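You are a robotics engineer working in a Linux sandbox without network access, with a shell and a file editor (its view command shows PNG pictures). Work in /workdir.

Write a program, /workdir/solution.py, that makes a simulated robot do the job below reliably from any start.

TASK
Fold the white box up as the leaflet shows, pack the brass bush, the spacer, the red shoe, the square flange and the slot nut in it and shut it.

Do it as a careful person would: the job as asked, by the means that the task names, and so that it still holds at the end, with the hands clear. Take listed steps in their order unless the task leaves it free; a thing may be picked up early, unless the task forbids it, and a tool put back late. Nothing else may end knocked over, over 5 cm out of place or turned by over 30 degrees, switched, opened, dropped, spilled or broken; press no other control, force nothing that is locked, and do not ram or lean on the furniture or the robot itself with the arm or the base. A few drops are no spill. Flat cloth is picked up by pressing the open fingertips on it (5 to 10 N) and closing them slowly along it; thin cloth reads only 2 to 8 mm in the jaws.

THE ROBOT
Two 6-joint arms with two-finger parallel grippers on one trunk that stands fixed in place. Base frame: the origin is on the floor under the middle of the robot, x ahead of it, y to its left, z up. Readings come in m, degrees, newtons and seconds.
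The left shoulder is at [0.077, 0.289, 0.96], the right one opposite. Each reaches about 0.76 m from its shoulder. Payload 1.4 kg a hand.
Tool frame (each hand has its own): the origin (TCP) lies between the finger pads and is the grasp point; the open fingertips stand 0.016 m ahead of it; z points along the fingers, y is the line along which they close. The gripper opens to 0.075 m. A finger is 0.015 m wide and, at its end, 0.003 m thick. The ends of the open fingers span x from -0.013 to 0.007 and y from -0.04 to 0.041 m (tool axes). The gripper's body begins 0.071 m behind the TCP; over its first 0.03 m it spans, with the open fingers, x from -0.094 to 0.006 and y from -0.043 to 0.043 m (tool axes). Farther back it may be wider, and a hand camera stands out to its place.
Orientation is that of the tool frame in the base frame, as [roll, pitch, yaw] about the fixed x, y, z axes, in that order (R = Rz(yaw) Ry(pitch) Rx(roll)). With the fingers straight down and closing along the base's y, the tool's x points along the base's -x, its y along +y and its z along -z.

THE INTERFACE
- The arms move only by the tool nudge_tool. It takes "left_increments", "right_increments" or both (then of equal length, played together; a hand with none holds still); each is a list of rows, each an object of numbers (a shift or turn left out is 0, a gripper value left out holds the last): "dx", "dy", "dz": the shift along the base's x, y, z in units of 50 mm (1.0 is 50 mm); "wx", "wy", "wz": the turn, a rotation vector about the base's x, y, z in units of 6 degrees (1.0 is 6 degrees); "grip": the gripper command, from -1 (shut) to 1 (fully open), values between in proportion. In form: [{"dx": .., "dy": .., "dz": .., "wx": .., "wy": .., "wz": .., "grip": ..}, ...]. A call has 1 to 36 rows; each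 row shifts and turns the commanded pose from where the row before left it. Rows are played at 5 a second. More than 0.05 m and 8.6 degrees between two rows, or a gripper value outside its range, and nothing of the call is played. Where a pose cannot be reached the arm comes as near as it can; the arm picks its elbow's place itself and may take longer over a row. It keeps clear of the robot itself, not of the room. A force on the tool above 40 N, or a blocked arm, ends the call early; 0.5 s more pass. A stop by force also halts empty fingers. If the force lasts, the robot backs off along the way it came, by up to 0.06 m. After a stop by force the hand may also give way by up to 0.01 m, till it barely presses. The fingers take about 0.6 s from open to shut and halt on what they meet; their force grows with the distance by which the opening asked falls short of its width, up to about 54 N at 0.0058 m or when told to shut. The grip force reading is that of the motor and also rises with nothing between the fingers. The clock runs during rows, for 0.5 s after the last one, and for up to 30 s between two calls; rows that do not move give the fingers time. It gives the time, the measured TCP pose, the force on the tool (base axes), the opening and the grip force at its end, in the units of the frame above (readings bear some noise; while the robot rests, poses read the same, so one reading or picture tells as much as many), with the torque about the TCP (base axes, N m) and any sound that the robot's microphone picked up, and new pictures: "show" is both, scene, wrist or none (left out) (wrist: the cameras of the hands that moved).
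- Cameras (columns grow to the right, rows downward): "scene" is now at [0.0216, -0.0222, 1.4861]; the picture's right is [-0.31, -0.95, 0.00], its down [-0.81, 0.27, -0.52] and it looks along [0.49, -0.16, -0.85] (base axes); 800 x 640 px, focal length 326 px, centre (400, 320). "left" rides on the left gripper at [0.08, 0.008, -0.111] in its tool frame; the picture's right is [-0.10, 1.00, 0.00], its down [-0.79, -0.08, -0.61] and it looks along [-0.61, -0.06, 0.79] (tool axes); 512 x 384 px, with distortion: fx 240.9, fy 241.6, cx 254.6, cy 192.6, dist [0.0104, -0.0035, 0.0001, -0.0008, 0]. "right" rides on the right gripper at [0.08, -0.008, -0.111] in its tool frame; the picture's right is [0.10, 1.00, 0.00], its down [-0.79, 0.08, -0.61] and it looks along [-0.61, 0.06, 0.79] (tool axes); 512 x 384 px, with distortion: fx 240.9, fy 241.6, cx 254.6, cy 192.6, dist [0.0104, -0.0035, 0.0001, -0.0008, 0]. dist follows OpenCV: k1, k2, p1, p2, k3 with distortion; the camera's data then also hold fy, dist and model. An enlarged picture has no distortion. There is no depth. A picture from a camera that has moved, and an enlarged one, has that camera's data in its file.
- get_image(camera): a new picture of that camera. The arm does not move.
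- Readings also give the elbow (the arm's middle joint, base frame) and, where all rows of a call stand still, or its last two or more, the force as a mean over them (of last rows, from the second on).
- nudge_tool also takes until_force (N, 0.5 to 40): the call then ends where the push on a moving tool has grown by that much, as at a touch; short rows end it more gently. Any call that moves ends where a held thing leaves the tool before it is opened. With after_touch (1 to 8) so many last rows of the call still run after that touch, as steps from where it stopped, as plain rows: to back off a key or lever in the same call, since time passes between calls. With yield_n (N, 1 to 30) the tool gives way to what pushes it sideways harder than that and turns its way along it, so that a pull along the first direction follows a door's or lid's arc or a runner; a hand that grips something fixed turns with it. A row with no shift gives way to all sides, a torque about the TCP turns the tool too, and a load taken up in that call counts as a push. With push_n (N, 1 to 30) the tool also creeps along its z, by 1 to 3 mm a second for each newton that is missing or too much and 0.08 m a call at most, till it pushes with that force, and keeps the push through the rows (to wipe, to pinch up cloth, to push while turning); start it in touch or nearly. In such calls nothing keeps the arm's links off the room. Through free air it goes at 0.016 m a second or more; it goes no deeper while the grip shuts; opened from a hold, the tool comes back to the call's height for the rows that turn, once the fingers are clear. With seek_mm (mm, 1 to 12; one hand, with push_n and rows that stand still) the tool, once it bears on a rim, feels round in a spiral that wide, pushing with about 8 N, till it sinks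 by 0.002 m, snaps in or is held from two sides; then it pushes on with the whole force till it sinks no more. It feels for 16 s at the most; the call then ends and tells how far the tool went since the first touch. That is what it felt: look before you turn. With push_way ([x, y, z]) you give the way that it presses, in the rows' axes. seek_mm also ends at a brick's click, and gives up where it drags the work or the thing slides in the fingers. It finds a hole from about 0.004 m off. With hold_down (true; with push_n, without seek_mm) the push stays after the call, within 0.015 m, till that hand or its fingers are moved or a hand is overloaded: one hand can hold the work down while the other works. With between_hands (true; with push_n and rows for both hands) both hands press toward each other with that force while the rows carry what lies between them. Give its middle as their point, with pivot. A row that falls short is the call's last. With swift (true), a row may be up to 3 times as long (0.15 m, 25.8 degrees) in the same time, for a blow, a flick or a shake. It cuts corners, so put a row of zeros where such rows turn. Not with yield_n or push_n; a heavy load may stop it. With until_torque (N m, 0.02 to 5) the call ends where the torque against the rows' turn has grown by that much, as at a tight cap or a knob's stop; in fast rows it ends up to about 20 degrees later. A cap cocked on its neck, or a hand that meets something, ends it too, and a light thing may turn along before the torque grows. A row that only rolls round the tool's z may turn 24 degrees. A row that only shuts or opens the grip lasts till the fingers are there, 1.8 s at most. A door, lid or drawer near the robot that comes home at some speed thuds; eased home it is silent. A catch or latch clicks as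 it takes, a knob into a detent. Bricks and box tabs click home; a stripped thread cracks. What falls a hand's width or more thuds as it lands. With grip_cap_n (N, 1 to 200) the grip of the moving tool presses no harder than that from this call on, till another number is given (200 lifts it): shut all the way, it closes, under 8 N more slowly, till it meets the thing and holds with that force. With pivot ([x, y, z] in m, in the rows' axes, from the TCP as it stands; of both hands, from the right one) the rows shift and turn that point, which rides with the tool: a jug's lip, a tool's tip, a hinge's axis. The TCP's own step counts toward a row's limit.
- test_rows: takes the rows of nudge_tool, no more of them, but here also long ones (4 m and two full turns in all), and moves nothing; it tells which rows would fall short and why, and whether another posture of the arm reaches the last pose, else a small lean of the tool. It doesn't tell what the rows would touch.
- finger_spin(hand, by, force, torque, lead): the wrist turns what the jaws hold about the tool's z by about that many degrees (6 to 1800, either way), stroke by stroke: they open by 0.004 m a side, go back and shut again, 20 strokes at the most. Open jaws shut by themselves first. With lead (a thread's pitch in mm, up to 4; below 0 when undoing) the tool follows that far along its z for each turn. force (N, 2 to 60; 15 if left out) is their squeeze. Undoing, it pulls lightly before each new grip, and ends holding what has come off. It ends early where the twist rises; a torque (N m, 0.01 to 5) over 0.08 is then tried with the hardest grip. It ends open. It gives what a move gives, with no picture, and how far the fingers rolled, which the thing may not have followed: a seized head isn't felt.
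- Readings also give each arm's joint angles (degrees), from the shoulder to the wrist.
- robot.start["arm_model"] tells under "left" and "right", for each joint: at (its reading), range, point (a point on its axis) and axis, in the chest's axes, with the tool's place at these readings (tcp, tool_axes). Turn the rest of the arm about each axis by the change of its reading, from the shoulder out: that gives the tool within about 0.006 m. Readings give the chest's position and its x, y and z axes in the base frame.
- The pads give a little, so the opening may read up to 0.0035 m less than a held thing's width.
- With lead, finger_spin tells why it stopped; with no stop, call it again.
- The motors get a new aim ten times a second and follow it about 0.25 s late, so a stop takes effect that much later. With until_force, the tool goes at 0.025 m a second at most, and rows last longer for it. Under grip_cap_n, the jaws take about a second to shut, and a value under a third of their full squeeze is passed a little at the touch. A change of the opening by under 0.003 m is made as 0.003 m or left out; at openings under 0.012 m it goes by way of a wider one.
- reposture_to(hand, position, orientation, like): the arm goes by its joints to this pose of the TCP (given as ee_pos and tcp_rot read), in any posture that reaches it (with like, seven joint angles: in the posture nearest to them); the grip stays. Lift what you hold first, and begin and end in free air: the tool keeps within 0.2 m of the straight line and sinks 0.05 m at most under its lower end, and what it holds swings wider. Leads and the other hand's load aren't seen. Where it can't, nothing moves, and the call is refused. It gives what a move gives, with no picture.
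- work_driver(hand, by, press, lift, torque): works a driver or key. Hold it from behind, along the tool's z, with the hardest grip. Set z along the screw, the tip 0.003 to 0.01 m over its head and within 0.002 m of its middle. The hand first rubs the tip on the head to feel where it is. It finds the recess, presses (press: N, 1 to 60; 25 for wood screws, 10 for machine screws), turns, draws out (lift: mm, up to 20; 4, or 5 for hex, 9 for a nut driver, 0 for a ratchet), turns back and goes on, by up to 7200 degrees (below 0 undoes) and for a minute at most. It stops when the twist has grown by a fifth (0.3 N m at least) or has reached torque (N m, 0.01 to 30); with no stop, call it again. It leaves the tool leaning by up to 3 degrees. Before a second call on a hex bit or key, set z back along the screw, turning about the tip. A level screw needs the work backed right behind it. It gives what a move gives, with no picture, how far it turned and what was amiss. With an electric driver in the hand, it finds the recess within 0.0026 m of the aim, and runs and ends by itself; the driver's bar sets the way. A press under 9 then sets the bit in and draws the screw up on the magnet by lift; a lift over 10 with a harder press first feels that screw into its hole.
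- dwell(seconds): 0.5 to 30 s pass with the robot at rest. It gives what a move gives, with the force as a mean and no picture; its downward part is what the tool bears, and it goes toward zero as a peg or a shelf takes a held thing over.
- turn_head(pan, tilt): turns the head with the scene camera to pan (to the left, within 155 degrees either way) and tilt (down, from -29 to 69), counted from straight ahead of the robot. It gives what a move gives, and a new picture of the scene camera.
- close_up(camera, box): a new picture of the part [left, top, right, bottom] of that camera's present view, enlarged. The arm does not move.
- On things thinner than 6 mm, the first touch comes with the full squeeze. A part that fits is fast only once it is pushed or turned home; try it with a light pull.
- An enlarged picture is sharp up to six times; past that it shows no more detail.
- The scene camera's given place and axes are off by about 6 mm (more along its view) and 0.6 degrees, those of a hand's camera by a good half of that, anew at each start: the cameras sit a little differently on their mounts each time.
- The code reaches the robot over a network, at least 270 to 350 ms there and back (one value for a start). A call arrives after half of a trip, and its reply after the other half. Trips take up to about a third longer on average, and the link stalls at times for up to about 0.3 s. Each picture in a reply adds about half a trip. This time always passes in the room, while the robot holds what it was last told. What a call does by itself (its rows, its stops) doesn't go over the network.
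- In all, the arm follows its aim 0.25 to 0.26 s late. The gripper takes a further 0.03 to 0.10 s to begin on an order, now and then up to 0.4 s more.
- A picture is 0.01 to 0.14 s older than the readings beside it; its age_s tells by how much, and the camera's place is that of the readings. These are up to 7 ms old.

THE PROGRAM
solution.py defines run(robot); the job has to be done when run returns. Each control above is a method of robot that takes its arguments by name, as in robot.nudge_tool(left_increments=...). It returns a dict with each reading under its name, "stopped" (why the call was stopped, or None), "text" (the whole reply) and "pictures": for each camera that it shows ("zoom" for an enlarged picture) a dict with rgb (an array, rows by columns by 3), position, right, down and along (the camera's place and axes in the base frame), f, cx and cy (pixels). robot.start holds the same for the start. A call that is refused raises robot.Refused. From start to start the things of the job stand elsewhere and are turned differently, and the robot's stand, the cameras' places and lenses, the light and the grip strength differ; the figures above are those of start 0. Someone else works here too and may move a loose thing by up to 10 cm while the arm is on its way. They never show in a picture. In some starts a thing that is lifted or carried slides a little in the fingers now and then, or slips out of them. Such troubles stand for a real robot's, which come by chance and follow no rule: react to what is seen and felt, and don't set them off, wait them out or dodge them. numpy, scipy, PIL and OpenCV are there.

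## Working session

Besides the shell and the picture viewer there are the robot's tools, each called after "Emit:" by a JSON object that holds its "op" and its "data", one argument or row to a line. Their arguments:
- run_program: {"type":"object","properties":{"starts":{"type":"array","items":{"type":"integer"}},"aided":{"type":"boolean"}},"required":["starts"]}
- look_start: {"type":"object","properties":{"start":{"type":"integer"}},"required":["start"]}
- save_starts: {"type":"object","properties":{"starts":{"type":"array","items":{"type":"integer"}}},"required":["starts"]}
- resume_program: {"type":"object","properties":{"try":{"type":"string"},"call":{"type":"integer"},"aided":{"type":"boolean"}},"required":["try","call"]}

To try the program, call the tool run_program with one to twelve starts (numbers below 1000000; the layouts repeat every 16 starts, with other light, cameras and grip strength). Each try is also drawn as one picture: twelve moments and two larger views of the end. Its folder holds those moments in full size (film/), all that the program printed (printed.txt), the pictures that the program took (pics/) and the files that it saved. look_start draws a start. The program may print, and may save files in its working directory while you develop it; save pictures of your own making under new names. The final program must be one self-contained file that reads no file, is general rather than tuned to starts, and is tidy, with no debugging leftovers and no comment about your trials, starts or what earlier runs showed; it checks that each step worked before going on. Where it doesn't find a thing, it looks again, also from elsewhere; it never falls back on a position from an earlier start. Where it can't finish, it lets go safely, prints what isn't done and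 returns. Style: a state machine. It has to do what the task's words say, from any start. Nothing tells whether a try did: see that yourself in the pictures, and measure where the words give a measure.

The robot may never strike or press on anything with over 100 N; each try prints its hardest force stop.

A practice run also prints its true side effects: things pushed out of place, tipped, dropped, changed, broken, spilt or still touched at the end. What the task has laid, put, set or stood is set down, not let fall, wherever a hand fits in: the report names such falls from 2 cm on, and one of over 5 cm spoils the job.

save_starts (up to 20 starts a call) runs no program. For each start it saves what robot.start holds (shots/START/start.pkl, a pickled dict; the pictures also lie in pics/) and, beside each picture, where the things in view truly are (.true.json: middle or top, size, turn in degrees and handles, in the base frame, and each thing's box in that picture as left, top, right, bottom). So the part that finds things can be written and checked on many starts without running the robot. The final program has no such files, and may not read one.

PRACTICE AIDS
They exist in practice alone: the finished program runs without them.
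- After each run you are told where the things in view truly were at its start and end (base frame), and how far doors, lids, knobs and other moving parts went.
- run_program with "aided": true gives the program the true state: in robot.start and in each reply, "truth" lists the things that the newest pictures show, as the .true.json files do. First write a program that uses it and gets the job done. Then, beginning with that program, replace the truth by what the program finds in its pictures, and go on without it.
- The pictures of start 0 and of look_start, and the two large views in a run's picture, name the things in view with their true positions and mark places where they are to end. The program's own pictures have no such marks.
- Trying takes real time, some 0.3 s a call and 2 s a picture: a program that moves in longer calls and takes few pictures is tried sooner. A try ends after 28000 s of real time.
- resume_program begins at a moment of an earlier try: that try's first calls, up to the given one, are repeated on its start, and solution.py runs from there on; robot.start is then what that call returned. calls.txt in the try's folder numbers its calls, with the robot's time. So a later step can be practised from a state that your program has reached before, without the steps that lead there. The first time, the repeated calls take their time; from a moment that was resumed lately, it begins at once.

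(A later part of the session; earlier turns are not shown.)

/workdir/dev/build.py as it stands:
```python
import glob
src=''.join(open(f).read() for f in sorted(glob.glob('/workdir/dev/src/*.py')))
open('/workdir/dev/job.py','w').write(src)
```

```bash
cd /workdir/dev; cat src/e_job.py
```

```text
# ------------------------------------------------------------------------------------------ skills

class Hands(Eyes):
    """What the hands can do to the box and the parts."""

    def posture(self, arm, options, needs):
        """The first of the options for which the arm easily reaches all ways that needs(option) gives."""
        margins = []
        for option in options:
            margins.append(arm.margin(needs(option)))
            if margins[-1] > 12:
                return option
        if max(margins) < 0:
            raise Setback(f"the {arm.name} arm cannot reach the box")
        return options[int(np.argmax(margins))]

    def inward(self, arm, lean):
        """Jaws across the box, fingers leaning from the arm's own end of the box toward its middle."""
        own = Y if arm is self.left else -Y
        return tilt(-own, lean) @ hanging(own)

    def approach(self, arm, way):
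        """Travels to a way over the box and looks at the box from there."""
        self.travel(arm, way, rest=2, grip_cap_n=200)
        self.locate(arm)

    def calibrate(self, arm, spots):
        """Learns the arm's errors from hand camera pictures of the blank, taken at (x, y, z, orientation)."""
        for *point, R in spots:
            way = self.box.way(vec(*point), R, fingertip(R), gap=OPEN)
            if arm.margin([way]) > 3:
                self.travel(arm, way, rest=2)
                self.check_hand(arm)
        self.park(arm)

    def hold(self, arm, x, y, push=18):
        """Pins the card to the table with the shut fingers."""
        def way(R, height, push=0):
            return self.box.way(vec(x, y, height), R, fingertip(R), -push * Z, 0)

        options = [tilt(X, ahead) @ self.inward(arm, lean) for lean in (43, 35) for ahead in (0, 12, 24)]
        R = self.posture(arm, options, lambda R: [way(R, 0), way(R, 90)])
        self.approach(arm, way(R, 90))
        self.move(arm, [way(R, 15), way(R, 8), way(R, CARD - 1, 3), way(R, CARD - 1, 3), way(R, CARD - 1, push)])

    def clamp(self):
        """Holds the box by pinching the front wall with the left hand, one finger standing on the floor."""
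        def way(R, height, gap, push=0):
            return self.box.way(vec(0, 78, height), R, fingertip(R), -push * Z, gap)

        arm = self.left
        R = self.posture(arm, [ahead(lean) for lean in (18, 26, 34)], lambda R: [way(R, 0, 0), way(R, 90, 0)])
        self.approach(arm, way(R, 90, 36))
        self.move(arm, [way(R, 35, 36), way(R, 30, 24), way(R, 10, 24), way(R, 8, 0)], rest=4, grip_cap_n=10)
        if not 6 < arm.gap < 14:
            raise Setback("the front wall is not in the jaws")
        self.move(arm, [way(R, CARD - 1, 0, 3), way(R, CARD - 1, 0, 16)])

    def unclamp(self):
        arm = self.left
        self.move(arm, [arm.aim._replace(gap=24, load=np.zeros(6))], rest=3, grip_cap_n=200)
        self.move(arm, [Way(arm.aim.p + self.box.R @ step / 1000, arm.aim.R) for step in (vec(0, 2, 58), vec(0, 110, 85))])

    def drag(self, pivot, shift, spin):
        """Draws the blank along with the right fingertips: by a shift, and by a turn about one of its points."""
        def way(R, share, height=0, push=0, pull=0):
            box, soon = (self.box.moved(pivot, part * shift, part * spin) for part in (share, share + 0.01))
            spot = vec(20, -100, CARD - 1 + height)
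            force = pull * unit(soon.place(spot) - box.place(spot)) @ box.R - push * Z
            return box.way(spot, R, fingertip(R), force, 0)

        arm = self.right
        options = [turn(Z, heading) @ ahead(lean) for lean in (15, 28) for heading in (0, 25, -25)]
        R = self.posture(arm, options, lambda R: [way(R, share, height) for share in (0, 1) for height in (0, 70)])
        self.travel(arm, way(R, 0, 70))
        self.move(arm, [way(R, 0, 12), way(R, 0, 0, 3), way(R, 0, 0, 10)]
                  + [way(R, share, 0, 10, 6) for share in np.linspace(0, 1, 9)] + [way(R, 1, 0, 10, 6), way(R, 1, 0, 10)], step=12)
        self.rise(arm, 70)

    def curl(self, arm, flap, R, angle, squeeze):
        """Bends a flap farther with one hand, by one stroke.

        One finger stands on the card behind the crease and the other is drawn against the flap. The hand
        rocks on the standing finger, which lifts the flap by its edge. A flap that is steep enough slides
        on the finger, and the closing jaws take it over.
        """
        hinge, out, length = flap.hinge, flap.out, flap.length
        outer, behind = np.sign(R[:, 1] @ out), min(OPEN - 9 - length * cos(angle), flap.room)

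        def way(rock, gap, push=20, height=CARD - 0.5, jaws=None):
            rocked = tilt(out, rock) @ R
            foot = hinge * (1, 1, 0) - behind * out + height * Z
            return self.box.way(foot, rocked, fingertip(rocked, -outer * gap / 2), -push * Z, jaws)

        most = min(40, 22 + 3 * angle, np.degrees(np.arcsin(min((length - 14) / behind, 1))))
        most = next((rock for rock in np.arange(most, 14, -3) if arm.margin([way(rock, 60), way(rock, 30)]) > 2), 14)
        rock = max((rock for rock in np.arange(0, most) if length * sin(angle - rock) - behind * sin(rock) > 12),
                   default=0) if angle > 55 else -2
        self.move(arm, [way(rock, OPEN, 0, length + 5, OPEN), way(rock, OPEN, 0, 14), way(rock, OPEN, 0, 7),
                        way(rock, OPEN, 3), way(rock, OPEN, 3), way(rock, OPEN)])
        gap = OPEN
        if angle <= 55:
            self.move(arm, [way(rock, OPEN - 9, jaws=OPEN - 25)], rest=2, grip_cap_n=squeeze)
            gap = arm.gap
            if not OPEN - 30 < gap < OPEN - 2:
                raise Setback("the finger missed the flap's edge")
        least, closing = max(behind - length + 12, 16), 0
        for _ in range(14):
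            rock, before = min(rock + 7, most), gap
            steep = sin(angle) + behind * sin(rock) / length > 0.75
            self.move(arm, [way(rock, gap - np.clip(closing, 3, 8), jaws=max(gap - (11 if steep else 6), least - 3))] * 2,
                      grip_cap_n=squeeze)
            gap, closing = arm.gap, before - arm.gap
            if rock == most and (closing < 4 or gap < least or not steep):
                break
        if flap.press and behind > 2 - length * cos(flap.peak):
            point = hinge + (length - 12) * (cos(flap.peak) * out + sin(flap.peak) * Z) + CARD / 2 * Z
            self.move(arm, [self.box.way(point, R, fingertip(R, outer * gap / 2), -flap.press * Z)], rest=2, swing=5)
            self.move(arm, [way(rock, gap, 10)], swing=5)
        self.move(arm, [way(rock, opening, 10, jaws=opening) for opening in np.arange(OPEN, gap, -12)[::-1]]
                  + [way(rock, OPEN, 0), way(rock, OPEN, 0, length + 10)], grip_cap_n=200)

    def bend(self, arm, name, options):
        """Curls a flap, stroke by stroke, until it keeps the angle that it needs."""
        def way(R, rock, height):
            return self.box.way(flap.hinge + height * Z, tilt(flap.out, rock) @ R, fingertip(R), gap=OPEN)

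        flap = FLAPS[name]
        R = self.posture(arm, options, lambda R: [way(R, -2, 0), way(R, 30, 15)])
        for _ in range(8):
            self.approach(arm, arm.above(way(R, 0, 0), 75))
            angle = self.box.angles[name]
            if angle > flap.enough:
                return
            self.curl(arm, flap, R, angle, flap.squeeze if angle < 3 else 8)
        raise Setback(f"the {name} does not stay bent")

    def fold_ear(self, arm, side, end, peak):
        """Takes an ear round with one finger, then pinches it against its side to set the crease."""
        name, lean = f"{side} {end} ear", self.box.angles[side]
        outward, hinge, flat = PANELS[side].out, PANELS[name].hinge, PANELS[name].out
        root = hinge + 17 * (cos(lean) * outward + sin(lean) * Z)
        inward = cos(lean) * Z - sin(lean) * outward

        def way(R, angle, gap, clear=0, height=0):
            along, behind = cos(angle) * flat + sin(angle) * inward, sin(angle) * flat - cos(angle) * inward
            point = root + 37 * along + (clear + 3 + 4 * sin(angle)) * behind
            point[2] = root[2] + height
            return self.box.way(point, R, fingertip(R, -np.sign(R[:, 1] @ outward) * gap / 2), gap=gap)

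        def pinch(R, gap):
            return self.box.way(root - 34 * flat - max(gap - 6, 0) / 2 * outward, R, fingertip(R), gap=gap)

        def upright(R, height):
            point = vec(0, 0, height) + 85 * outward + 45 * flat
            return self.box.way(point, R, fingertip(R, np.sign(R[:, 1] @ outward) * 35), gap=70)

        first = self.box.angles[name]
        options = [tilt(-outward, tip) @ self.inward(arm, lean) for tip in (6, 0, -6) for lean in (40, 30, 45)]
        R = self.posture(arm, options, lambda R: [way(R, first, 0, 18, 65), way(R, first, 0, 18), pinch(R, 0),
                                                  way(R, 90, 70, 10, 65)])
        self.approach(arm, way(R, first, 0, 18, 65))
        self.move(arm, [way(R, first, 0, 18)] * 2 + [way(R, angle, 0) for angle in np.linspace(first, 60, 7)]
                  + [way(R, 70, gap) for gap in (18, 36, 54, 70, 70)]
                  + [way(R, angle, 70) for angle in (85, 100, 115, 130, 140)], step=15)
        self.move(arm, [pinch(R, CARD + 40 * np.tan(np.radians(180 - peak)))], rest=4)
        self.move(arm, [way(R, angle, 70) for angle in (150, 135, 120, 100, 75)])
        self.rise(arm, 55)
        start = upright(R, 36)
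        aside = start.p + self.box.R @ outward * 0.025
        self.move(arm, [start._replace(p=aside + 0.035 * Z), start._replace(p=aside), start, start, start._replace(p=aside)])
        self.rise(arm, 45)
        self.box.angles[name] = set_after(peak)

    def on_lid(self, R, back, lid, reach, gap=0, push=0, away=0, backing=0):
        """The way at which the right hand's front finger pushes the lid's back at some distance from its crease."""
        along, behind = turn(-X, back + lid) @ -Y, turn(-X, back + lid) @ -Z
        edge = PANELS["back"].hinge + WALL * (sin(back) * Z - cos(back) * Y) + LID * along + 2 * behind
        point = edge - (LID - reach) * turn(-X, max(back + lid, 73)) @ -Y - away * Y
        point[2] = max(point[2], 8)
        way = self.box.way(point, R, fingertip(R, gap / 2 + 2), -push * behind, gap)
        return way._replace(load=way.load + self.box.way(point, R, fingertip(R, -gap / 2), backing * Y).load)

    def route(self, name, targets):
        """An arm and a grip that can take a part to the first possible of the targets, or None.

        A target is a place and the headings that the hand may have there.
        """
        part, spot, edges = PARTS[name], self.parts[name], self.box.edges()
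        others = np.vstack([self.box.place(edges[edges[:, 2] > 8]),
                            *(crown(other, at) for other, at in self.parts.items() if other != name)])

        def best(arm, place, headings, lean, gap, room):
            ways = {heading: grip(place, heading, lean, min(gap, OPEN)) for heading in headings}
            scores = {heading: min(clearance(way, others) - room, 8) for heading, way in ways.items()}
            scores = {heading: min(score, arm.margin([ways[heading], arm.above(ways[heading], 70)]) - 3)
                      for heading, score in scores.items() if score > 0}
            return max((heading for heading in scores if scores[heading] > 0), key=scores.get, default=None)

        @functools.cache
        def taking(arm, lean, across):
            ray = spot.p - arm.points[0]
            radial = np.degrees(np.arctan2(ray[1], ray[0]))
            headings = radial + vec(0, 25, -25, 50, -50, 75, -75) if part.round else (
                radial + wrap(spot.yaw + across - radial, 180) + vec(0, 180, -180))
            return best(arm, spot.p, headings, lean, part.span(across) + 22, 2)

        for (place, headings), lean, across, arm in itertools.product(
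                targets, (21, 28, 35, 41, 47), (0,) if part.round else (0, 90), self.arms):
            heading = taking(arm, lean, across)
            if heading is not None:
                final = best(arm, place, headings, lean, part.span(across) + 8, -1)
                if final is not None:
                    return arm, lean, across, heading, place, final
        return None

    def transfer(self, name, targets):
        """Moves a part to one of the targets; false if none can be reached."""
        route = self.route(name, targets)
        if not route:
            return False
        arm, lean, across, heading, place, final = route
        part, before = PARTS[name], self.parts[name]
        wide = min(part.span(across) + 22, OPEN)
        self.travel(arm, arm.above(grip(before.p, heading, lean, wide), 70), rest=2, grip_cap_n=200)
        spot = self.find_part(name, arm)
        heading += 0 if part.round else wrap(spot.yaw - before.yaw, 90)
        taking, laying = grip(spot.p, heading, lean, wide), grip(place, final, lean, None)
        self.move(arm, [arm.above(taking, 30), taking], step=15, rest=2)
        self.move(arm, [taking._replace(gap=0)], rest=4)
        held = arm.gap
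        if not 12 < held < part.span(across) + 4:
            raise Setback(f"the {name} is not in the jaws")
        self.move(arm, [arm.above(taking._replace(gap=None), 66)], carrying=True)
        self.travel(arm, arm.above(laying, 66), carrying=True)
        self.move(arm, [arm.above(laying, 30), arm.above(laying, -1)], step=15, rest=2, carrying=True)
        if arm.gap < 12:
            raise Setback(f"the {name} has slipped out")
        self.move(arm, [arm.aim._replace(gap=held + 10)], rest=3)
        self.rise(arm, 70)
        self.parts[name] = Spot(place, final - across)
        return True

    def set_aside(self, name, places):
        """Moves a part to the first of the places that is free."""
        free = [place for place in places if all(
            np.linalg.norm((place - at.p)[:2]) > 0.054 for other, at in self.parts.items() if other != name)]
        if not self.transfer(name, [(place, (0, -20, 20, -40)) for place in free]):
            raise Setback(f"no hand can move the {name}")
```

```bash
cd /workdir/dev; cat src/f_job.py
```

```text
# ------------------------------------------------------------------------------------------ states

class Job(Hands):
    """The states of the job. Each does one step and returns the next state."""

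    def survey(self):
        """Finds the blank, the free part of the table and the parts, and picks where to work."""
        for arm in self.arms:
            self.park(arm)
        self.find_table()
        self.goal = Box(np.clip(0.41, self.edge + 0.088, self.edge + 0.16), min(-0.11, self.line - 0.26), 2,
                        self.box.origin[2])
        self.calibrate(self.right, [(x, y, 110, turn(Z, heading) @ ahead(lean)) for x, y, heading, lean in (
            (-60, -120, 0, 0), (-60, -60, 50, 15), (-90, -40, -30, 15))])
        level = self.box.R.T
        self.calibrate(self.left, [(x, y, 120, level @ turn(Z, heading) @ ahead(lean)) for x, y, heading, lean in (
            (-30, 260, -80, 10), (-90, 190, -45, 20), (-20, 180, -70, 35), (-130, 150, -15, 25))])
        return self.inspect

    def inspect(self):
        """Looks at the box and the parts with the arms out of the way, and picks the step that is due."""
        for arm in self.arms:
            self.park(arm)
        self.locate()
        bent = self.box.angles
        if bent["front"] < 80:
            self.find_parts()
            if self.in_the_way():
                return self.make_room
            if self.off_place():
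                return self.place_blank
            steps = ((self.measured, self.measure),
                     (min(bent["far"], bent["near"]) > 80, self.fold_sides),
                     (min(bent["far front ear"], bent["near front ear"]) > 65, self.fold_front_ears),
                     (bent["top"] + bent["inner"] > 60, self.crease_inner),
                     (bent["front"] > 12, self.raise_front),
                     (False, self.roll_front))
        elif bent["back"] < 80:
            self.find_parts()
            steps = ((not self.off_place(), self.place_blank),
                     (min(bent["far back ear"], bent["near back ear"]) > 76, self.fold_back_ears),
                     (all(bent[name] > FLAPS[name].enough - 3 for name in LID_FLAPS), self.fold_lid_flaps),
                     (all(map(self.packed, PARTS)), self.pack),
                     (False, self.shut))
        else:
            return None
        return next(state for done, state in steps if not done)

    def in_the_way(self):
        return sorted((name for name, spot in self.parts.items() if spot.p[1] < self.goal.origin[1] + 0.232),
                      key=lambda name: -self.parts[name].p[1])

    def off_place(self):
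        x, y, _ = self.box.origin - self.goal.origin
        slack = 1 if self.box.angles["far"] < 45 else 1.6
        return max(-x / 0.008, x / 0.015, abs(y) / 0.015, abs(self.box.yaw - self.goal.yaw) / 4) > slack

    def packed(self, name):
        return np.all(np.abs(self.box.local(crown(name, self.parts[name])) - (0, -7, 20)) < (75, 70, 25))

    def make_room(self):
        """Sets a part aside that stands where the blank is to be folded."""
        name = self.in_the_way()[0]
        rows = np.arange(self.goal.origin[1] + 0.245, self.line - 0.01, 0.075)[:2]
        places = [vec(x, y, self.goal.origin[2]) for y in rows for x in self.edge + 0.036 + 0.057 * np.arange(6)]
        self.set_aside(name, sorted(places, key=lambda place: np.linalg.norm(
            (place - self.parts[name].p)[:2]) + abs(place[0] - 0.45)))
        return self.inspect

    def place_blank(self):
        """Drags the blank to where both arms reach it, or turns it there about a pinned point."""
        pivot = vec(0, 60 if self.box.angles["front"] < 45 else 15, 0)
        shift, spin = self.goal.place(pivot) - self.box.place(pivot), self.goal.yaw - self.box.yaw
        if np.linalg.norm(shift) > 0.02 or abs(spin) < 3:
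            self.drag(pivot, shift, 0)
        else:
            self.hold(self.left, *pivot[:2], 10)
            self.drag(pivot, 0 * shift, spin)
            self.rise(self.left, 80)
        return self.inspect

    def measure(self):
        """Learns the errors of both arms in the postures in which they will work."""
        right, left = (functools.partial(self.inward, arm) for arm in (self.right, self.left))
        self.calibrate(self.right, [
            (0, -230, 90, right(0)), (-90, -200, 80, tilt(-X, 10) @ right(5)), (-90, -60, 110, right(20)),
            (90, -60, 110, tilt(X, 12) @ right(25)), (0, -270, 90, tilt(Y, 15) @ ahead(15))])
        self.calibrate(self.left, [
            (-40, 140, 110, tilt(-Y, 10) @ ahead(15)), (-90, 130, 100, left(10)), (0, 100, 110, left(25)),
            (90, 110, 110, tilt(X, 20) @ left(25)), (0, 80, 100, tilt(-Y, 35) @ ahead(15)),
            (-60, 40, 100, turn(Z, 40) @ left(25)), (0, 150, 80, ahead(25))])
        self.measured = True
        return self.inspect

    def fold_sides(self):
        for side in ("far", "near"):
            if self.box.angles[side] < FLAPS[side].enough:
                self.bend(self.right, side, [self.inward(self.right, lean) for lean in (10, 20, 30, 38)])
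        return self.inspect

    def fold_front_ears(self):
        self.hold(self.right, 0, -60)
        for side in ("far", "near"):
            if self.box.angles[side + " front ear"] < 70:
                self.fold_ear(self.left, side, "front", 152)
        self.rise(self.right, 80)
        return self.inspect

    def crease_inner(self):
        """Stands the inner wall up on the front wall, which still lies flat."""
        self.bend(self.left, "top", [ahead(lean) for lean in (15, 22, 30, 38)])
        return self.inspect

    def raise_front(self):
        """Lifts the front wall by the inner wall, so that a finger can get under it."""
        def way(option, front, gap, clear=0, pull=0):
            base, share = option
            lean = self.box.angles["top"] + self.box.angles["inner"] - 90 + share * front
            R = tilt(Y, lean) @ base
            foot = PANELS["front"].hinge + WALL * (cos(front) * Y + sin(front) * Z)
            return self.box.way(foot + (28 + clear) * (cos(lean) * Z - sin(lean) * Y), R, fingertip(R),
                                pull * (cos(front) * Z - sin(front) * Y), gap)

        arm = self.left
        self.hold(self.right, 0, -60)
        options = [(ahead(lean), share) for share in (0.8, 0.6, 0.4) for lean in (18, 26, 34)]
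        option = self.posture(arm, options, lambda option: [way(option, 0, 40, 60), way(option, 0, 40), way(option, 48, 40)])
        self.approach(arm, way(option, 0, 40, 60))
        self.move(arm, [way(option, 0, 40), way(option, 0, 0)], rest=4, grip_cap_n=20)
        if not 1 < arm.gap < 12:
            raise Setback("the inner wall is not in the jaws")
        self.move(arm, [way(option, front, None, pull=2) for front in (10, 20, 30, 40, 48)], rest=2)
        self.move(arm, [way(option, 35, None), way(option, 22, None)] + [way(option, 22, 40)] * 3
                  + [way(option, 22, 40, 45)], grip_cap_n=200)
        self.rise(arm, 25)
        self.rise(self.right, 80)
        self.box.angles["front"] = 20
        return self.inspect

    def roll_front(self):
        """Pushes the front wall up, rolls the inner wall down over the ears and squeezes its tabs into the slots."""
        def way(base, slant, gap, height, y=82, push=4, down=0, jaws=None):
            R = tilt(-Y, slant) @ base
            return self.box.way(vec(0, y, height), R, fingertip(R, gap / 2), -push * Y - down * Z, gap if jaws is None else jaws)

        arm = self.left
        self.hold(self.right, 0, -60)
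        base = self.posture(arm, [ahead(lean) for lean in (10, 18, 26, 34)], lambda R: [
            way(R, 45, OPEN, 3, 130), way(R, 45, OPEN, 44), way(R, 0, 10, 5), way(R, 0, 30, 80)])
        self.approach(arm, way(base, 45, OPEN, 75, 150, 0))
        self.move(arm, [way(base, 45, OPEN, height, y, push) for y, height, push in (
            (145, 12, 0), (142, 3, 0), (128, 3, 0), (114, 4, 3), (107, 14, 4), (101, 25, 4), (92, 34, 5), (81, 38, 4))],
            step=15, rest=2)
        self.move(arm, [way(base, 45, gap, 38) for gap in (66, 58, 50, 42)])
        self.move(arm, [way(base, slant, gap, height, down=down) for slant, gap, height, down in (
            (35, 38, 35, 0), (20, 34, 31, 2), (10, 32, 26, 5), (0, 30, 18, 10))], swing=5)
        self.move(arm, [way(base, 0, gap, 14, 83, 1, 14) for gap in (26, 26, 26, 22, 22)])
        self.move(arm, [way(base, 0, 10, 10, 83, 1, 3, jaws=0)], rest=4)
        self.move(arm, [way(base, 0, 24, 10, 90, 0, 0)], rest=3)
        self.rise(arm, 80)
        self.rise(self.right, 80)
        self.box.angles.update({"front": 90, "top": 86, "inner": 94, "far": 89, "near": 89,
                                "far front ear": 90, "near front ear": 90})
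        return self.inspect

    def fold_back_ears(self):
        self.clamp()
        for side in ("far", "near"):
            if self.box.angles[side + " back ear"] < 80:
                self.fold_ear(self.right, side, "back", 156)
        self.unclamp()
        return self.inspect

    def fold_lid_flaps(self):
        """Sets the wings so far in that they enter by themselves; the tuck keeps its spring, which holds the lid."""
        name = next(name for name in LID_FLAPS if self.box.angles[name] < FLAPS[name].enough)
        self.bend(self.right, name, [ahead(lean) for lean in (10, 18, 26)] if name == "tuck" else
                  [self.inward(self.right, lean) for lean in (0, 10, -10)])
        return self.inspect

    def pack(self):
        name = next(name for name in PARTS if not self.packed(name))
        headings = self.box.yaw + (vec(0, 12, -12) if PARTS[name].round else vec(0))
        if not self.transfer(name, [(self.box.place(vec(*PARTS[name].slot, CARD)), headings)]):
            self.set_aside(name, [self.box.place(vec(x, y, 0)) for y in (160, 200) for x in (-20, 30, -50)])
        return self.inspect

    def shut(self):
        """Takes the lid over until the wings are in, and holds it there with the right hand."""
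        arm = self.right
        self.clamp()
        if self.box.angles["back"] < 15:
            self.lift_lid()
        rest = self.box.angles["back"] + self.box.angles["lid"]
        R = self.posture(arm, [tilt(Y, 34) @ ahead(lean) for lean in (10, 0, 20, 30)], lambda R: [
            self.on_lid(R, back, lid, 118) for back, lid in ((rest, 0), (89, 0), (90, 60))])
        start = self.on_lid(R, rest, 0, 118, away=30)
        self.travel(arm, arm.above(start, 70))
        self.move(arm, [start] + [self.on_lid(R, back, 0, 118) for back in np.arange(rest, 90, 7)]
                  + [self.on_lid(R, 90, lid, 118, push=1) for lid in range(0, 21, 5)], step=15, rest=1)
        self.unclamp()
        self.move(arm, [self.on_lid(R, 90, lid, 118, push=1) for lid in range(25, 51, 5)], step=15)
        self.move(arm, [self.on_lid(R, 90, 52, 60, gap, 2) for gap in (0, 15, 30, 45, 60, OPEN, OPEN)]
                  + [self.on_lid(R, 90, 65, reach, OPEN, 2) for reach in (58, 67)], step=10, rest=2)
        self.box.angles.update({"back": 90, "lid": 61, "far back ear": 90, "near back ear": 90})
        self.locate()
        return self.tuck_in

    def lift_lid(self):
        """Lifts the lid by its far wing, so that a finger can get under it."""
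        def way(R, angle, gap, height=0):
            along, up = sin(angle) * Z - cos(angle) * Y, cos(angle) * Z + sin(angle) * Y
            return self.box.way(PANELS["back"].hinge + 79 * X + 150 * along + 22 * up + height * Z, R, vec(0, 0, 8), gap=gap)

        arm, first = self.right, self.box.angles["back"]
        options = [tilt(X, tip) @ self.inward(arm, lean) for tip in (5, 10) for lean in (10, 0, 20)]
        R = self.posture(arm, options, lambda R: [way(R, 0, 30), way(R, 0, 30, 70), way(R, 65, 30), way(R, 65, 30, 50)])
        self.approach(arm, way(R, first, 30, 70))
        self.move(arm, [way(R, first, 30)] * 2 + [way(R, first, 0)], rest=5, grip_cap_n=8)
        if not 1 < arm.gap < 12:
            raise Setback("the wing is not in the jaws")
        self.move(arm, [way(R, angle, None) for angle in np.arange(first + 5, 70, 6)], step=15, rest=1)
        self.move(arm, [way(R, angle, None) for angle in range(60, 30, -6)] + [way(R, 32, 30)] * 3, step=15, grip_cap_n=200)
        self.rise(arm, 90)
        self.park(arm)
        self.box.angles.update(back=22, lid=4)
        self.locate()

    def tuck_in(self):
        """The left finger pushes the tuck in, while the right hand backs the box and presses the lid down."""
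        def guide(R, lid, tuck, push=0, away=0):
            along, down = turn(-X, 90 + lid) @ -Y, turn(-X, 90 + lid + tuck) @ -Y
            point = PANELS["back"].hinge + WALL * Z + LID * along + 22 * down + (2 + away) * turn(X, 90) @ down
            return self.box.way(point, R, fingertip(R, -3), -push * along, 0)

        def straddle(lid, push, backing):
            return self.on_lid(tilt(Y, 0.8 * (65 - lid)) @ base, 90, lid, 67 + 0.15 * (lid - 65), OPEN, push, 0, backing)

        arm, first, lid = self.left, self.box.angles["tuck"], self.box.angles["lid"]
        base = self.box.R.T @ self.right.aim.R
        R = self.posture(arm, [tilt(-Y, 25) @ ahead(lean) for lean in (18, 26, 34)],
                         lambda R: [guide(R, lid, first, away=25), guide(R, 80, 100)])
        self.travel(arm, guide(R, lid, first, away=30))
        self.move(arm, [guide(R, lid, first, away=5)], rest=1)
        steps = [(lid, first, 1), (lid, (first + 108) / 2, 3), (lid + 2, 110, 4)]
        self.move(arm, [guide(R, *step) for step in steps], along=[straddle(65, 2, step[2] - 1) for step in steps], step=8, rest=1)
        steps = [(70, 112), (75, 114), (80, 112)]
        self.move(arm, [guide(R, *step, 4) for step in steps], along=[straddle(step[0] + 2, 4, 3) for step in steps], step=8, rest=2)
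        self.move(arm, [guide(R, 80, 98, 2), guide(R, 80, 98, 0, 14)], along=[straddle(83, 4, 1), straddle(84, 4, 0)])
        self.move(self.right, [straddle(90, 5, 0)], rest=3)
        self.rise(self.right, 60)
        self.rise(arm, 60)
        self.box.angles.update(back=88, lid=92, tuck=88)
        return self.inspect


def run(robot):
    job = Job(robot)
    state = job.survey
    while state:
        state = state()
```

```bash
cd /workdir/dev; cat harness.py show.sh
```

```text
"""Development harness: checkpoints, truth log, optional truth in place of vision."""
import sys,pickle,os,traceback,time
sys.path.insert(0,'/workdir/dev')
exec(open('/workdir/dev/build.py').read())
import job
from job import *
np.set_printoptions(precision=1,suppress=True,linewidth=200)
TRUE={'front wall':'front','wall top':'top','inner wall':'inner','back wall':'back','lid':'lid','left side':'far','right side':'near','left front ear':'far front ear','right front ear':'near front ear','left back ear':'far back ear','right back ear':'near back ear','left lid wing':'far wing','right lid wing':'near wing','lid flap':'tuck'}
SHORT={'far front ear':'fF','near front ear':'nF','far back ear':'fB','near back ear':'nB','far wing':'fW','near wing':'nW'}
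class Tap:
    def __init__(s,robot,n=0): s.r=robot; s.n=n; s.start=robot.start; s.Refused=robot.Refused; s.T={}; s.last=robot.start; s.shots=[]; s.sounds=''; s.note(robot.start)
    def note(s,r):
        s.now={x['name'].replace('white box ',''):x for x in r.get('truth') or []}; s.T.update(s.now)
    def __getattr__(s,k):
        def f(**a):
            r=getattr(s.r,k)(**a); s.n+=1; s.note(r); s.sounds+=str(r.get('heard') or '')+(' STOP:'+r['stopped'][11:70] if r.get('stopped') else '')
            if 'left_ee_pos' in r: s.last=r
            return r
        return f
LOG=None
LAYOUT={}
exec(open('/workdir/dev/layout.py').read())
def log(*a): print(*a,file=LOG,flush=True)
class Dev(Job):
    truthful=True
    def angles(s,fresh=True):
        T=s.robot.now if fresh else s.robot.T
        return {TRUE.get(n,n):t['now'] for n,t in T.items() if 'now' in t}
    def true_box(s):
        T=s.robot.T; b=T['white box']; yaw=wrap(b['yaw']-180); now=s.robot.now
        P=[(PANELS[TRUE[n]].hinge[:2]*([1,1]),np.array(now[n]['pivot'][:2])) for n in('front wall','back wall','left side','right side') if n in now]
        if len(P)>1:
            a=np.array([p for p,_ in P]); c=np.array([p for _,p in P])*1000; a0=a-a.mean(0); c0=c-c.mean(0)
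            y=np.degrees(np.arctan2((a0[:,0]*c0[:,1]-a0[:,1]*c0[:,0]).sum(),(a0*c0).sum())); yaw=yaw+np.clip(y-yaw,-.5,.5)*.7
        return Box(*b['centre'][:2],yaw,.74,{**dict.fromkeys(PANELS,0.),**s.angles(False)})
    def brief(s):
        T=s.robot.now; o=''
        if 'white box' in T and s.box: b=T['white box']; d=s.box.local(np.array(b['centre'])).round().astype(int); y=wrap(b['yaw']-180-s.box.yaw); o=(f"box{d} {y:.0f}" if abs(d).max()>1 or abs(y)>1 else '')+(f" tilt{b['tilt']}" if b['tilt'] else '')
        A=s.angles(); old=s.__dict__.setdefault('seen',{})
        o+=' '+' '.join(f'{SHORT.get(n,n)}={v:.0f}' for n,v in A.items() if abs(v-old.get(n,0))>.7)
        old.update({n:v for n,v in A.items() if abs(v-old.get(n,0))>.7})
        return o
    def play(s,commands,**k):
        f=sys._getframe(1)
        if f.f_code.co_name=='move': f=f.f_back
        name=f.f_code.co_name; n=s.fine.get(name,999)
        def show(arm):
            p=arm.pose(); J=arm.chain(arm.q)[3]; fl=J@(arm.FLEX*arm.torques()); p=Way(p.p-fl[:3],exp_rot(-fl[3:])@p.R); b=s.box or Box(0,0,0,.74); snd=s.robot.sounds; s.robot.sounds=''
            tips=sorted([b.local(p.p+p.R@fingertip(p.R,y*arm.gap/2)/1000).round().astype(int) for y in((-1,1) if arm.gap>8 else (0,))],key=lambda t:t[2])
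            log(s.robot.n,f'{name}:{f.f_lineno}',arm.name[0],*tips,f'g{arm.gap:.1f}','F',(arm.effort()@b.R).round().astype(int),s.brief(),snd,f'APART {s.apart():.0f}'*int(s.apart()<20))
            if name in s.probe: s.err(arm)
        for i in range(0,len(commands),n):
            try: super().play(commands[i:i+n],**k)
            finally:
                if not(name in('travel','rise') and s.quiet):
                    if s.film and s.box and name in s.film: s.peek()
                    [show(a) for a in commands[0]]
    def anchor(s,arm):
        lag=lambda:np.r_[1000*(arm.read[0]-arm.command[0]),np.degrees(log_rot(arm.read[1]@arm.command[1].T))]
        a=lag(); t=s.robot.last['time_s']; super().anchor(arm); log(s.robot.n,'anchor',arm.name,a,lag(),round(s.robot.last['time_s']-t,1))
    def apart(s):
        H=s.hulls(); axes=np.vstack([np.eye(3),s.left.pose().R.T,s.right.pose().R.T]).T
        return 1000*min(np.maximum((a@axes).min(0)-(b@axes).max(0),(b@axes).min(0)-(a@axes).max(0)).max() for a in H[:5] for b in H[9:14])
    def err(s,arm):
        v=s.hand_view(arm); h=arm.pose(); b=s.true_box()
        x,i,m=v.fit(lambda n:(b,corrected(v.camera,n,h.p+h.R@[0,0,.016])),np.repeat([.03,.008],3),False)
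        log('   err',np.degrees(x[:3]),x[3:]*1000@b.R,round(m,2),'sd',1000*np.sqrt(np.diag(np.linalg.inv(i)))[3:])
    def peek(s,r=.17):
        s.scene_view(s.box.place(vec(*s.focus)),r)
    def keep(s,kind,v):
        s.robot.shots.append(dict(n=s.robot.n,kind=kind,cam=v.camera,hidden=v.hidden,T=dict(s.robot.T),now=list(s.robot.now),box=s.box and (s.box.origin,s.box.yaw,dict(s.box.angles))))
    def locate(s,arm=None):
        if not s.truthful:
            r=super().locate(arm); log(s.robot.n,'locate',s.box.origin*1000,round(s.box.yaw,1),s.brief()); return r
        v=s.hand_view(arm) if arm else s.scene_view(s.box.place(vec(0,-50,0)) if s.box else vec(.45,-.25,.74),.3 if s.box else .45)
        s.keep(arm.name if arm else 'scene',v); b=s.true_box()
        b.angles={**(s.box.angles if s.box else b.angles),**s.angles()}
        s.box=b; log(s.robot.n,'locate',b.origin*1000,round(b.yaw,1),s.brief())
    def find_table(s):
        s.face(vec(.45,-.1,.74)); s.locate(); s.edge,s.line=LAYOUT[int(os.getcwd().split('start')[-1])%16]
    def true_part(s,name):
        t=s.robot.T[name]; return Spot(vec(*t['centre'][:2],t['foot_top_z'][0]),t['yaw'])
    def find_parts(s):
        v=s.scene_view(); s.keep('parts',v); s.parts={n:s.true_part(n) for n in PARTS}
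    def find_part(s,name,arm):
        v=s.hand_view(arm); s.keep(name,v); s.parts[name]=s.true_part(name); return s.parts[name]
    def route(s,name,targets):
        t=time.time(); r=super().route(name,targets); log('route',name,r and (r[0].name,r[1],r[2],round(r[3]),round(r[5])),round(time.time()-t,1)); return r
    def check_hand(s,arm):
        x,m=super().check_hand(arm); log(s.robot.n,'hand',arm.name[0],np.degrees(x[:3]),x[3:]*1000,round(m,2)); return x,m
def run(robot,resume=None,stop=None,film=(),focus=(0,30,20),truthful=True,quiet=True,goal=(.44,-.12,2),cls=None,edge=.35,fine={},probe=(),most=999,state=None):
    global LOG
    LOG=open('log.txt','w'); saves={}; cls=cls or Dev; count=0
    if resume:
        saves=pickle.load(open(f'/workdir/runs/{resume[0]}/saves.pkl','rb')); saves={k:v for k,v in saves.items() if k<=resume[1]}
        name,blob=saves[resume[1]]; j=cls.__new__(cls); j.__dict__.update(pickle.loads(blob)); T=j.robot; j.robot=Tap(robot,resume[1]); j.robot.T={**T,**j.robot.T}
    else:
        j=cls(Tap(robot)); name='survey'
    name=state or name; j.__dict__.setdefault('clicks',0); [a.__dict__.setdefault('adrift',True) for a in j.arms]; j.fine=fine; j.probe=probe; j.film,j.focus,j.truthful,j.quiet=film,focus,truthful,quiet
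    try:
        while name:
            saves[j.robot.n]=(name,pickle.dumps({**{k:v for k,v in j.__dict__.items() if not callable(v)},'robot':j.robot.T})); log('==',name,j.robot.n,j.robot.last.get('time_s')); count+=1
            if count>most: break
            if name==stop: break
            nxt=getattr(j,name)(); name=nxt and nxt.__name__
    except Setback as e: log('SETBACK',e); print('SETBACK',e)
    except Exception: log(traceback.format_exc()); print('EXCEPTION')
    finally:
        if j.box: j.peek(); log('end',j.angles())
        pickle.dump(saves,open('saves.pkl','wb')); pickle.dump(j.robot.shots,open('shots.pkl','wb'))
#!/bin/sh
# compact view of the newest run's log
d=$(ls -d /workdir/runs/${1:-}* | tail -1); grep -v " locate \| anchor " $d/log.txt | cut -c1-150 | sed 's/box\[0 0 [12]\] -\?0//; s/  */ /g; s/\[ /[/g'
```

```bash
cd /workdir/dev; cat > layout.py <<'E'
LAYOUT={0:(.35,.135),1:(.25,.115),2:(.35,.18),3:(.31,.285),4:(.25,.24),5:(.30,.34),6:(.25,.17),7:(.21,.30),8:(.30,.315),9:(.34,.285),10:(.35,.24),11:(.31,.135),12:(.35,.325),13:(.245,.22),14:(.25,.24),15:(.25,.18)}
E
cat > ../solution.py <<'E'
import sys; sys.path.insert(0,'/workdir/dev')
import harness
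def run(robot): harness.run(robot,most=30)
E
python3 -c "
import sys; sys.path.insert(0,'/workdir/dev'); import harness"; cat fake.py build.py sheet.py
```

```text
"""Kinematic stand-in for the robot: checks reach offline."""
import sys; sys.path.insert(0,'/workdir/dev')
import harness; from harness import *
class Fake:
    class Refused(Exception): pass
    def __init__(s,n=12):
        s.start=pickle.load(open(f'/workdir/shots/{n}/start.pkl','rb')); s.r={k:v for k,v in s.start.items() if k!='pictures'}
        s.arm={h:Arm(h,s.start) for h in('left','right')}; s.cmd={h:a.read for h,a in s.arm.items()}; s.rows=0
    def nudge_tool(s,**k):
        for h,a in s.arm.items():
            for row in k.get(h+'_increments',[]):
                d=np.array([row.get(x,0) for x in('dx','dy','dz','wx','wy','wz')]); p,R=s.cmd[h]; s.rows+=1
                assert np.linalg.norm(d[:3])<=1 and np.linalg.norm(d[3:])*6<=8.6
                s.cmd[h]=p,R=p+d[:3]*.05,exp_rot(np.radians(d[3:]*6))@R
                a.q,ok=a.solve(p,R,a.q)
                if not ok: log('   command out of reach',h,a.q)
                if 'grip' in row and not(row['grip']==-1 and k.get('grip_cap_n')==18): s.r[h+'_finger_gap']=(row['grip']+1)/2*.075
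                elif 'grip' in row: s.r[h+'_finger_gap']-=.007
            p,R=s.cmd[h]; s.r.update({h+'_ee_pos':p,h+'_tcp_rot':Rotation.from_matrix(R).as_euler('xyz',degrees=True),h+'_joint angles':np.insert(a.q,2,0)})
        s.r['time_s']=s.rows/5
        return dict(s.r)
class Dry(Dev):
    def locate(s,*a,**k): s.box=s.goal.changed(**(s.box.angles if s.box else {}))
    def face(s,p): pass
    def peek(s): pass
    def check_hand(s,arm): log('view',arm.name)
    def posture(s,arm,options,needs):
        o=super().posture(arm,options,needs); log('   posture',sys._getframe(1).f_code.co_name,arm.name,[i for i,x in enumerate(options) if x is o],round(arm.margin(needs(o)))); return o
if __name__=='__main__':
    os.chdir('/workdir/tmp')
    for g in eval(sys.argv[1]):
        harness.run(Fake(),goal=g,cls=Dry); print(g); os.system("grep -E 'posture|SETBACK|reach|Error|line' log.txt | awk '{printf \"%s;\", $0}' | sed 's/   posture//g'; echo; grep -c view log.txt; grep == log.txt | tail -1")
import glob
src=''.join(open(f).read() for f in sorted(glob.glob('/workdir/dev/src/*.py')))
open('/workdir/dev/job.py','w').write(src)
#!/usr/bin/env python3
"usage: sheet.py run cols scale filter [from:to:step]  -> tmp/l.png"
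import sys,glob,cv2,numpy as np,os
run=sorted(glob.glob(f'/workdir/runs/{sys.argv[1]}*'))[-1]; cols=int(sys.argv[2]); W=int(sys.argv[3])
F=[f for f in sorted(glob.glob(run+'/pics/*.png')) if any(k in os.path.basename(f) for k in sys.argv[4].split(',')) and not os.path.basename(f).startswith('000')]
if len(sys.argv)>5:
    a=sys.argv[5]
    F=F[slice(*[int(x) if x else None for x in a.split(':')])] if ':' in a else [F[int(i)] for i in a.split(',')]
H=int(W*.8); I=[]
for f in F:
    im=cv2.resize(cv2.imread(f),(W,H),interpolation=cv2.INTER_AREA); im=(255*(im/255.)**0.8).astype('uint8')
    cv2.putText(im,os.path.basename(f)[:5],(3,14),0,.5,(0,255,255),1); I.append(im)
while len(I)%cols: I.append(I[0]*0)
cv2.imwrite('/workdir/tmp/l.png',np.vstack([np.hstack(I[i:i+cols]) for i in range(0,len(I),cols)]))
```

Emit:
{"op": "run_program", "data": {
  "starts": [12],
  "aided": true
}}

```text
start 12: the program ran to its end; ended at 423 s after 160 calls; force stops 1, the hardest at 40 N; side effects: sample box is still touched; picture: runs/073_start12/film.png
truly, at the start (base frame, m): white box middle [0.477, -0.137, 0.741], turned 165.0 degrees; brass bush middle [0.665, 0.299, 0.75], turned 50.0 degrees; white box inside top [0.476, -0.139, 0.743], turned 165.0 degrees; spacer middle [0.622, 0.19, 0.748], turned -124.0 degrees; red shoe middle [0.548, 0.212, 0.749], turned 56.0 degrees; square flange middle [0.462, 0.211, 0.748], turned -67.0 degrees; slot nut middle [0.403, 0.3, 0.75], turned 87.0 degrees; white box right side middle [0.369, -0.108, 0.741], turned to -0.0 degrees (shut 90.0, open 0.0); white box right front ear middle [0.397, -0.004, 0.741], turned to -0.0 degrees (shut 90.0, open 0.0); white box right back ear middle [0.342, -0.21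, 0.741], turned to 0.0 degrees (shut 90.0, open 0.0); white box front wall middle [0.504, -0.034, 0.741], turned to -0.0 degrees (shut 90.0, open 0.0); white box back wall middle [0.449, -0.24, 0.741], turned to -0.0 degrees (shut 90.0, open 0.0); white box wall top middle [0.512, -0.007, 0.741], turned to -0.0 degrees (shut 90.0, open 0.0); white box inner wall middle [0.519, 0.019, 0.741], turned to -0.0 degrees (shut 90.0, open 0.0); white box right lid wing middle [0.325, -0.314, 0.741], turned to 0.0 degrees (shut 90.0, open 0.0); black collet nut middle [0.439, 0.459, 0.752], turned 0.0 degrees
truly, at the end (base frame, m): white box middle [0.436, -0.115, 0.741], turned 178.0 degrees; brass bush middle [0.665, 0.299, 0.75], turned 50.0 degrees; white box inside top [0.436, -0.116, 0.743], turned 178.0 degrees; spacer middle [0.622, 0.19, 0.748], turned -124.0 degrees; red shoe middle [0.548, 0.212, 0.749], turned 56.0 degrees; square flange middle [0.462, 0.211, 0.748], turned -67.0 degrees; slot nut middle [0.403, 0.3, 0.75], turned 87.0 degrees; white box left side middle [0.546, -0.119, 0.746], turned to 9.5 degrees (shut 90.0, open 0.0); white box left back ear middle [0.542, -0.224, 0.746], turned to 0.3 degrees (shut 90.0, open 0.0); white box left front ear middle [0.55, -0.011, 0.746], turned to 0.0 degrees (shut 90.0, open 0.0); white box back wall middle [0.432, -0.221, 0.742], turned to 0.0 degrees (shut 90.0, open 0.0); white box front wall middle [0.44, -0.008, 0.742], turned to 0.3 degrees (shut 90.0, open 0.0); white box wall top middle [0.441, 0.019, 0.742], turned to 0.0 degrees (shut 90.0, open 0.0); white box left lid wing middle [0.529, -0.329, 0.742], turned to 0.3 degrees (shut 90.0, open 0.0); white box inner wall middle [0.442, 0.047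, 0.742], turned to -0.0 degrees (shut 90.0, open 0.0); white box right side middle [0.325, -0.111, 0.742], turned to 0.1 degrees (shut 90.0, open 0.0)
truly, parts that move: white box right side turns from 90 (shut) to 0 (open) degrees: -0 at the start, -0 to 0.1 on the way, 0.1 at the end; white box right front ear turns from 90 (shut) to 0 (open) degrees: -0 at the start, -0 to -0 on the way, 0 at the end; white box right back ear turns from 90 (shut) to 0 (open) degrees: 0 at the start, 0 to 0.3 on the way, 0.3 at the end; white box front wall turns from 90 (shut) to 0 (open) degrees: -0 at the start, -0 to 0.3 on the way, 0.3 at the end; white box back wall turns from 90 (shut) to 0 (open) degrees: -0 at the start, -0 to 0.1 on the way, 0 at the end; white box wall top turns from 90 (shut) to 0 (open) degrees: -0 at the start, -0 to -0 on the way, 0 at the end; white box inner wall turns from 90 (shut) to 0 (open) degrees: -0 at the start, -0 to -0 on the way, -0 at the end; white box right lid wing turns from 90 (shut) to 0 (open) degrees: 0 at the start, 0 to 0 on the way, 0 at the end
SETBACK a move was stopped (stopped in row 2 (right hand): the force on the tool passed its limit at 40 N (the readings are from after the stop); the commanded pose is now the measured one)
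```

```bash
cd /workdir/dev; ./show.sh
```

```text
== survey 0 0.0
6 hand r [0.1 0.5 -0.7] [2.3 -1.6 -2.4] 0.96
8 hand r [-0.3 0.2 -0.3] [-1.1 -0.5 0. ] 0.98
10 hand r [0.2 -0. -0. ] [-2.7 -4. -0.6] 0.99
13 hand l [0.7 -3.2 -0.1] [-2.3 -4.4 0.8] 0.99
15 hand l [0.4 -0.1 0.4] [-1.5 2.8 1.2] 0.99
17 hand l [0.2 -0.3 -0.1] [-0.8 -0.3 -0.6] 0.98
19 hand l [0.1 0.3 -0.1] [-0. -1.2 1.1] 0.98
== inspect 20 53.0
== place_blank 22 53.0
24 drag:784 r [-41 -87 1] g0.0 F [0 0 -10] box[-54 11 1] -1 
== inspect 25 65.2
== place_blank 28 68.5
31 hold:752 l [1 60 6] g0.0 F [0 -1 -13] 
33 drag:784 r [57 -92 2] g0.0 F [2 1 -14] box[11 1 1] 6 
== inspect 35 92.7
== place_blank 39 103.2
42 hold:752 l [2 61 6] g0.0 F [0 -3 -15] 
44 drag:784 r [44 -96 2] g0.0 F [2 1 -15] box[7 -1 1] 4 
== inspect 46 126.0
== place_blank 50 135.0
53 hold:752 l [-2 59 6] g0.0 F [1 0 -12] 
55 drag:784 r [32 -98 2] g0.0 F [2 0 -15] box[5 0 1] 2 
== inspect 57 157.9
== place_blank 61 166.9
63 drag:784 r [-4 -91 2] g0.0 F [1 0 -13] box[-21 7 1] 0 
== inspect 64 179.1
== place_blank 67 182.6
70 hold:752 l [0 61 5] g0.0 F [0 -2 -15] 
72 drag:784 r [56 -89 3] g0.0 F [-4 -1 -6] 
== inspect 74 205.4
== place_blank 78 214.3
81 hold:752 l [-2 61 5] g0.0 F [1 -2 -14] 
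83 drag:784 r [54 -90 3] g0.0 F [-3 -1 -7] box[3 -1 1] 1 
== inspect 85 237.1
== place_blank 89 246.0
92 hold:752 l [-1 59 5] g0.0 F [0 -1 -13] 
94 drag:784 r [55 -90 3] g0.0 F [-4 -1 -6] 
== inspect 96 268.7
== place_blank 100 277.6
103 hold:752 l [1 59 6] g0.0 F [0 -2 -14] 
105 drag:784 r [56 -88 3] g0.0 F [-4 -2 -6] 
== inspect 107 300.2
== place_blank 111 309.2
114 hold:752 l [0 60 5] g0.0 F [0 -1 -13] 
116 drag:784 r [53 -88 3] g0.0 F [-4 -2 -6] 
== inspect 118 331.8
== measure 122 340.7
124 hand r [0.3 -0.3 -0.1] [0.6 0.9 -0.3] 1.0
126 hand r [-0. -0.1 -0. ] [2.2 -1.6 1.5] 0.96
128 hand r [-0.4 -0. 0.1] [-0.9 1.7 0.5] 0.99
130 hand r [-0.3 -0. 0.1] [0.1 0.8 0.4] 0.99
132 hand r [-0.1 -0.5 0. ] [0.2 -0.2 -2.1] 0.98
135 hand l [-0. -0.1 0. ] [-1.1 -0.5 0.5] 1.0
137 hand l [-0. -0.3 0.3] [0.9 0.8 0.5] 1.0
139 hand l [0.1 -0.1 0.2] [0.3 1.1 -0.7] 0.97
141 hand l [0.1 -0.1 -0.3] [-2.2 -0.9 -0.3] 0.99
143 hand l [0.1 -0.5 -0. ] [-2.4 -0.4 -0.6] 1.0
145 hand l [0. -0.1 0.3] [0.2 -0.9 0.6] 1.0
147 hand l [-0.1 0. -0.2] [-1.9 -0.2 -0.7] 1.0
== inspect 148 402.4
== fold_sides 150 402.4
153 curl:807 r [147 -16 1] [73 -16 3] g74.4 F [3 0 -24] 
154 curl:811 r [137 -15 1] [72 -16 3] g64.8 F [3 -1 -24] 
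155 curl:819 r [73 -15 3] [137 -15 10] g64.4 F [2 -1 -22] far=10 
156 curl:819 r [74 -14 3] [136 -14 17] g62.8 F [2 -1 -23] far=19 
157 curl:819 r [78 -14 4] [132 -14 24] g57.6 F [0 -1 -20] far=28 
159 play:602 l [-176 580 260] [-232 630 260] g75.2 F [0 0 4] box[-2 0 1] 0 far=10 STOP:row 2 (right hand): the force on the tool passed its lim
159 curl:819 r [79 -17 2] [126 -17 23] g51.2 F [0 0 0] box[-2 0 1] 0 
SETBACK a move was stopped (stopped in row 2 (right hand): the force on the tool passed its limit at 40 N (the readings are from after the stop); the 
end {'far': 9.5, 'far back ear': 0.3, 'far front ear': 0.0, 'back': 0.0, 'front': 0.3, 'top': 0.0, 'far wing': 0.3, 'inner': -0.0, 'near': 0.1}
```

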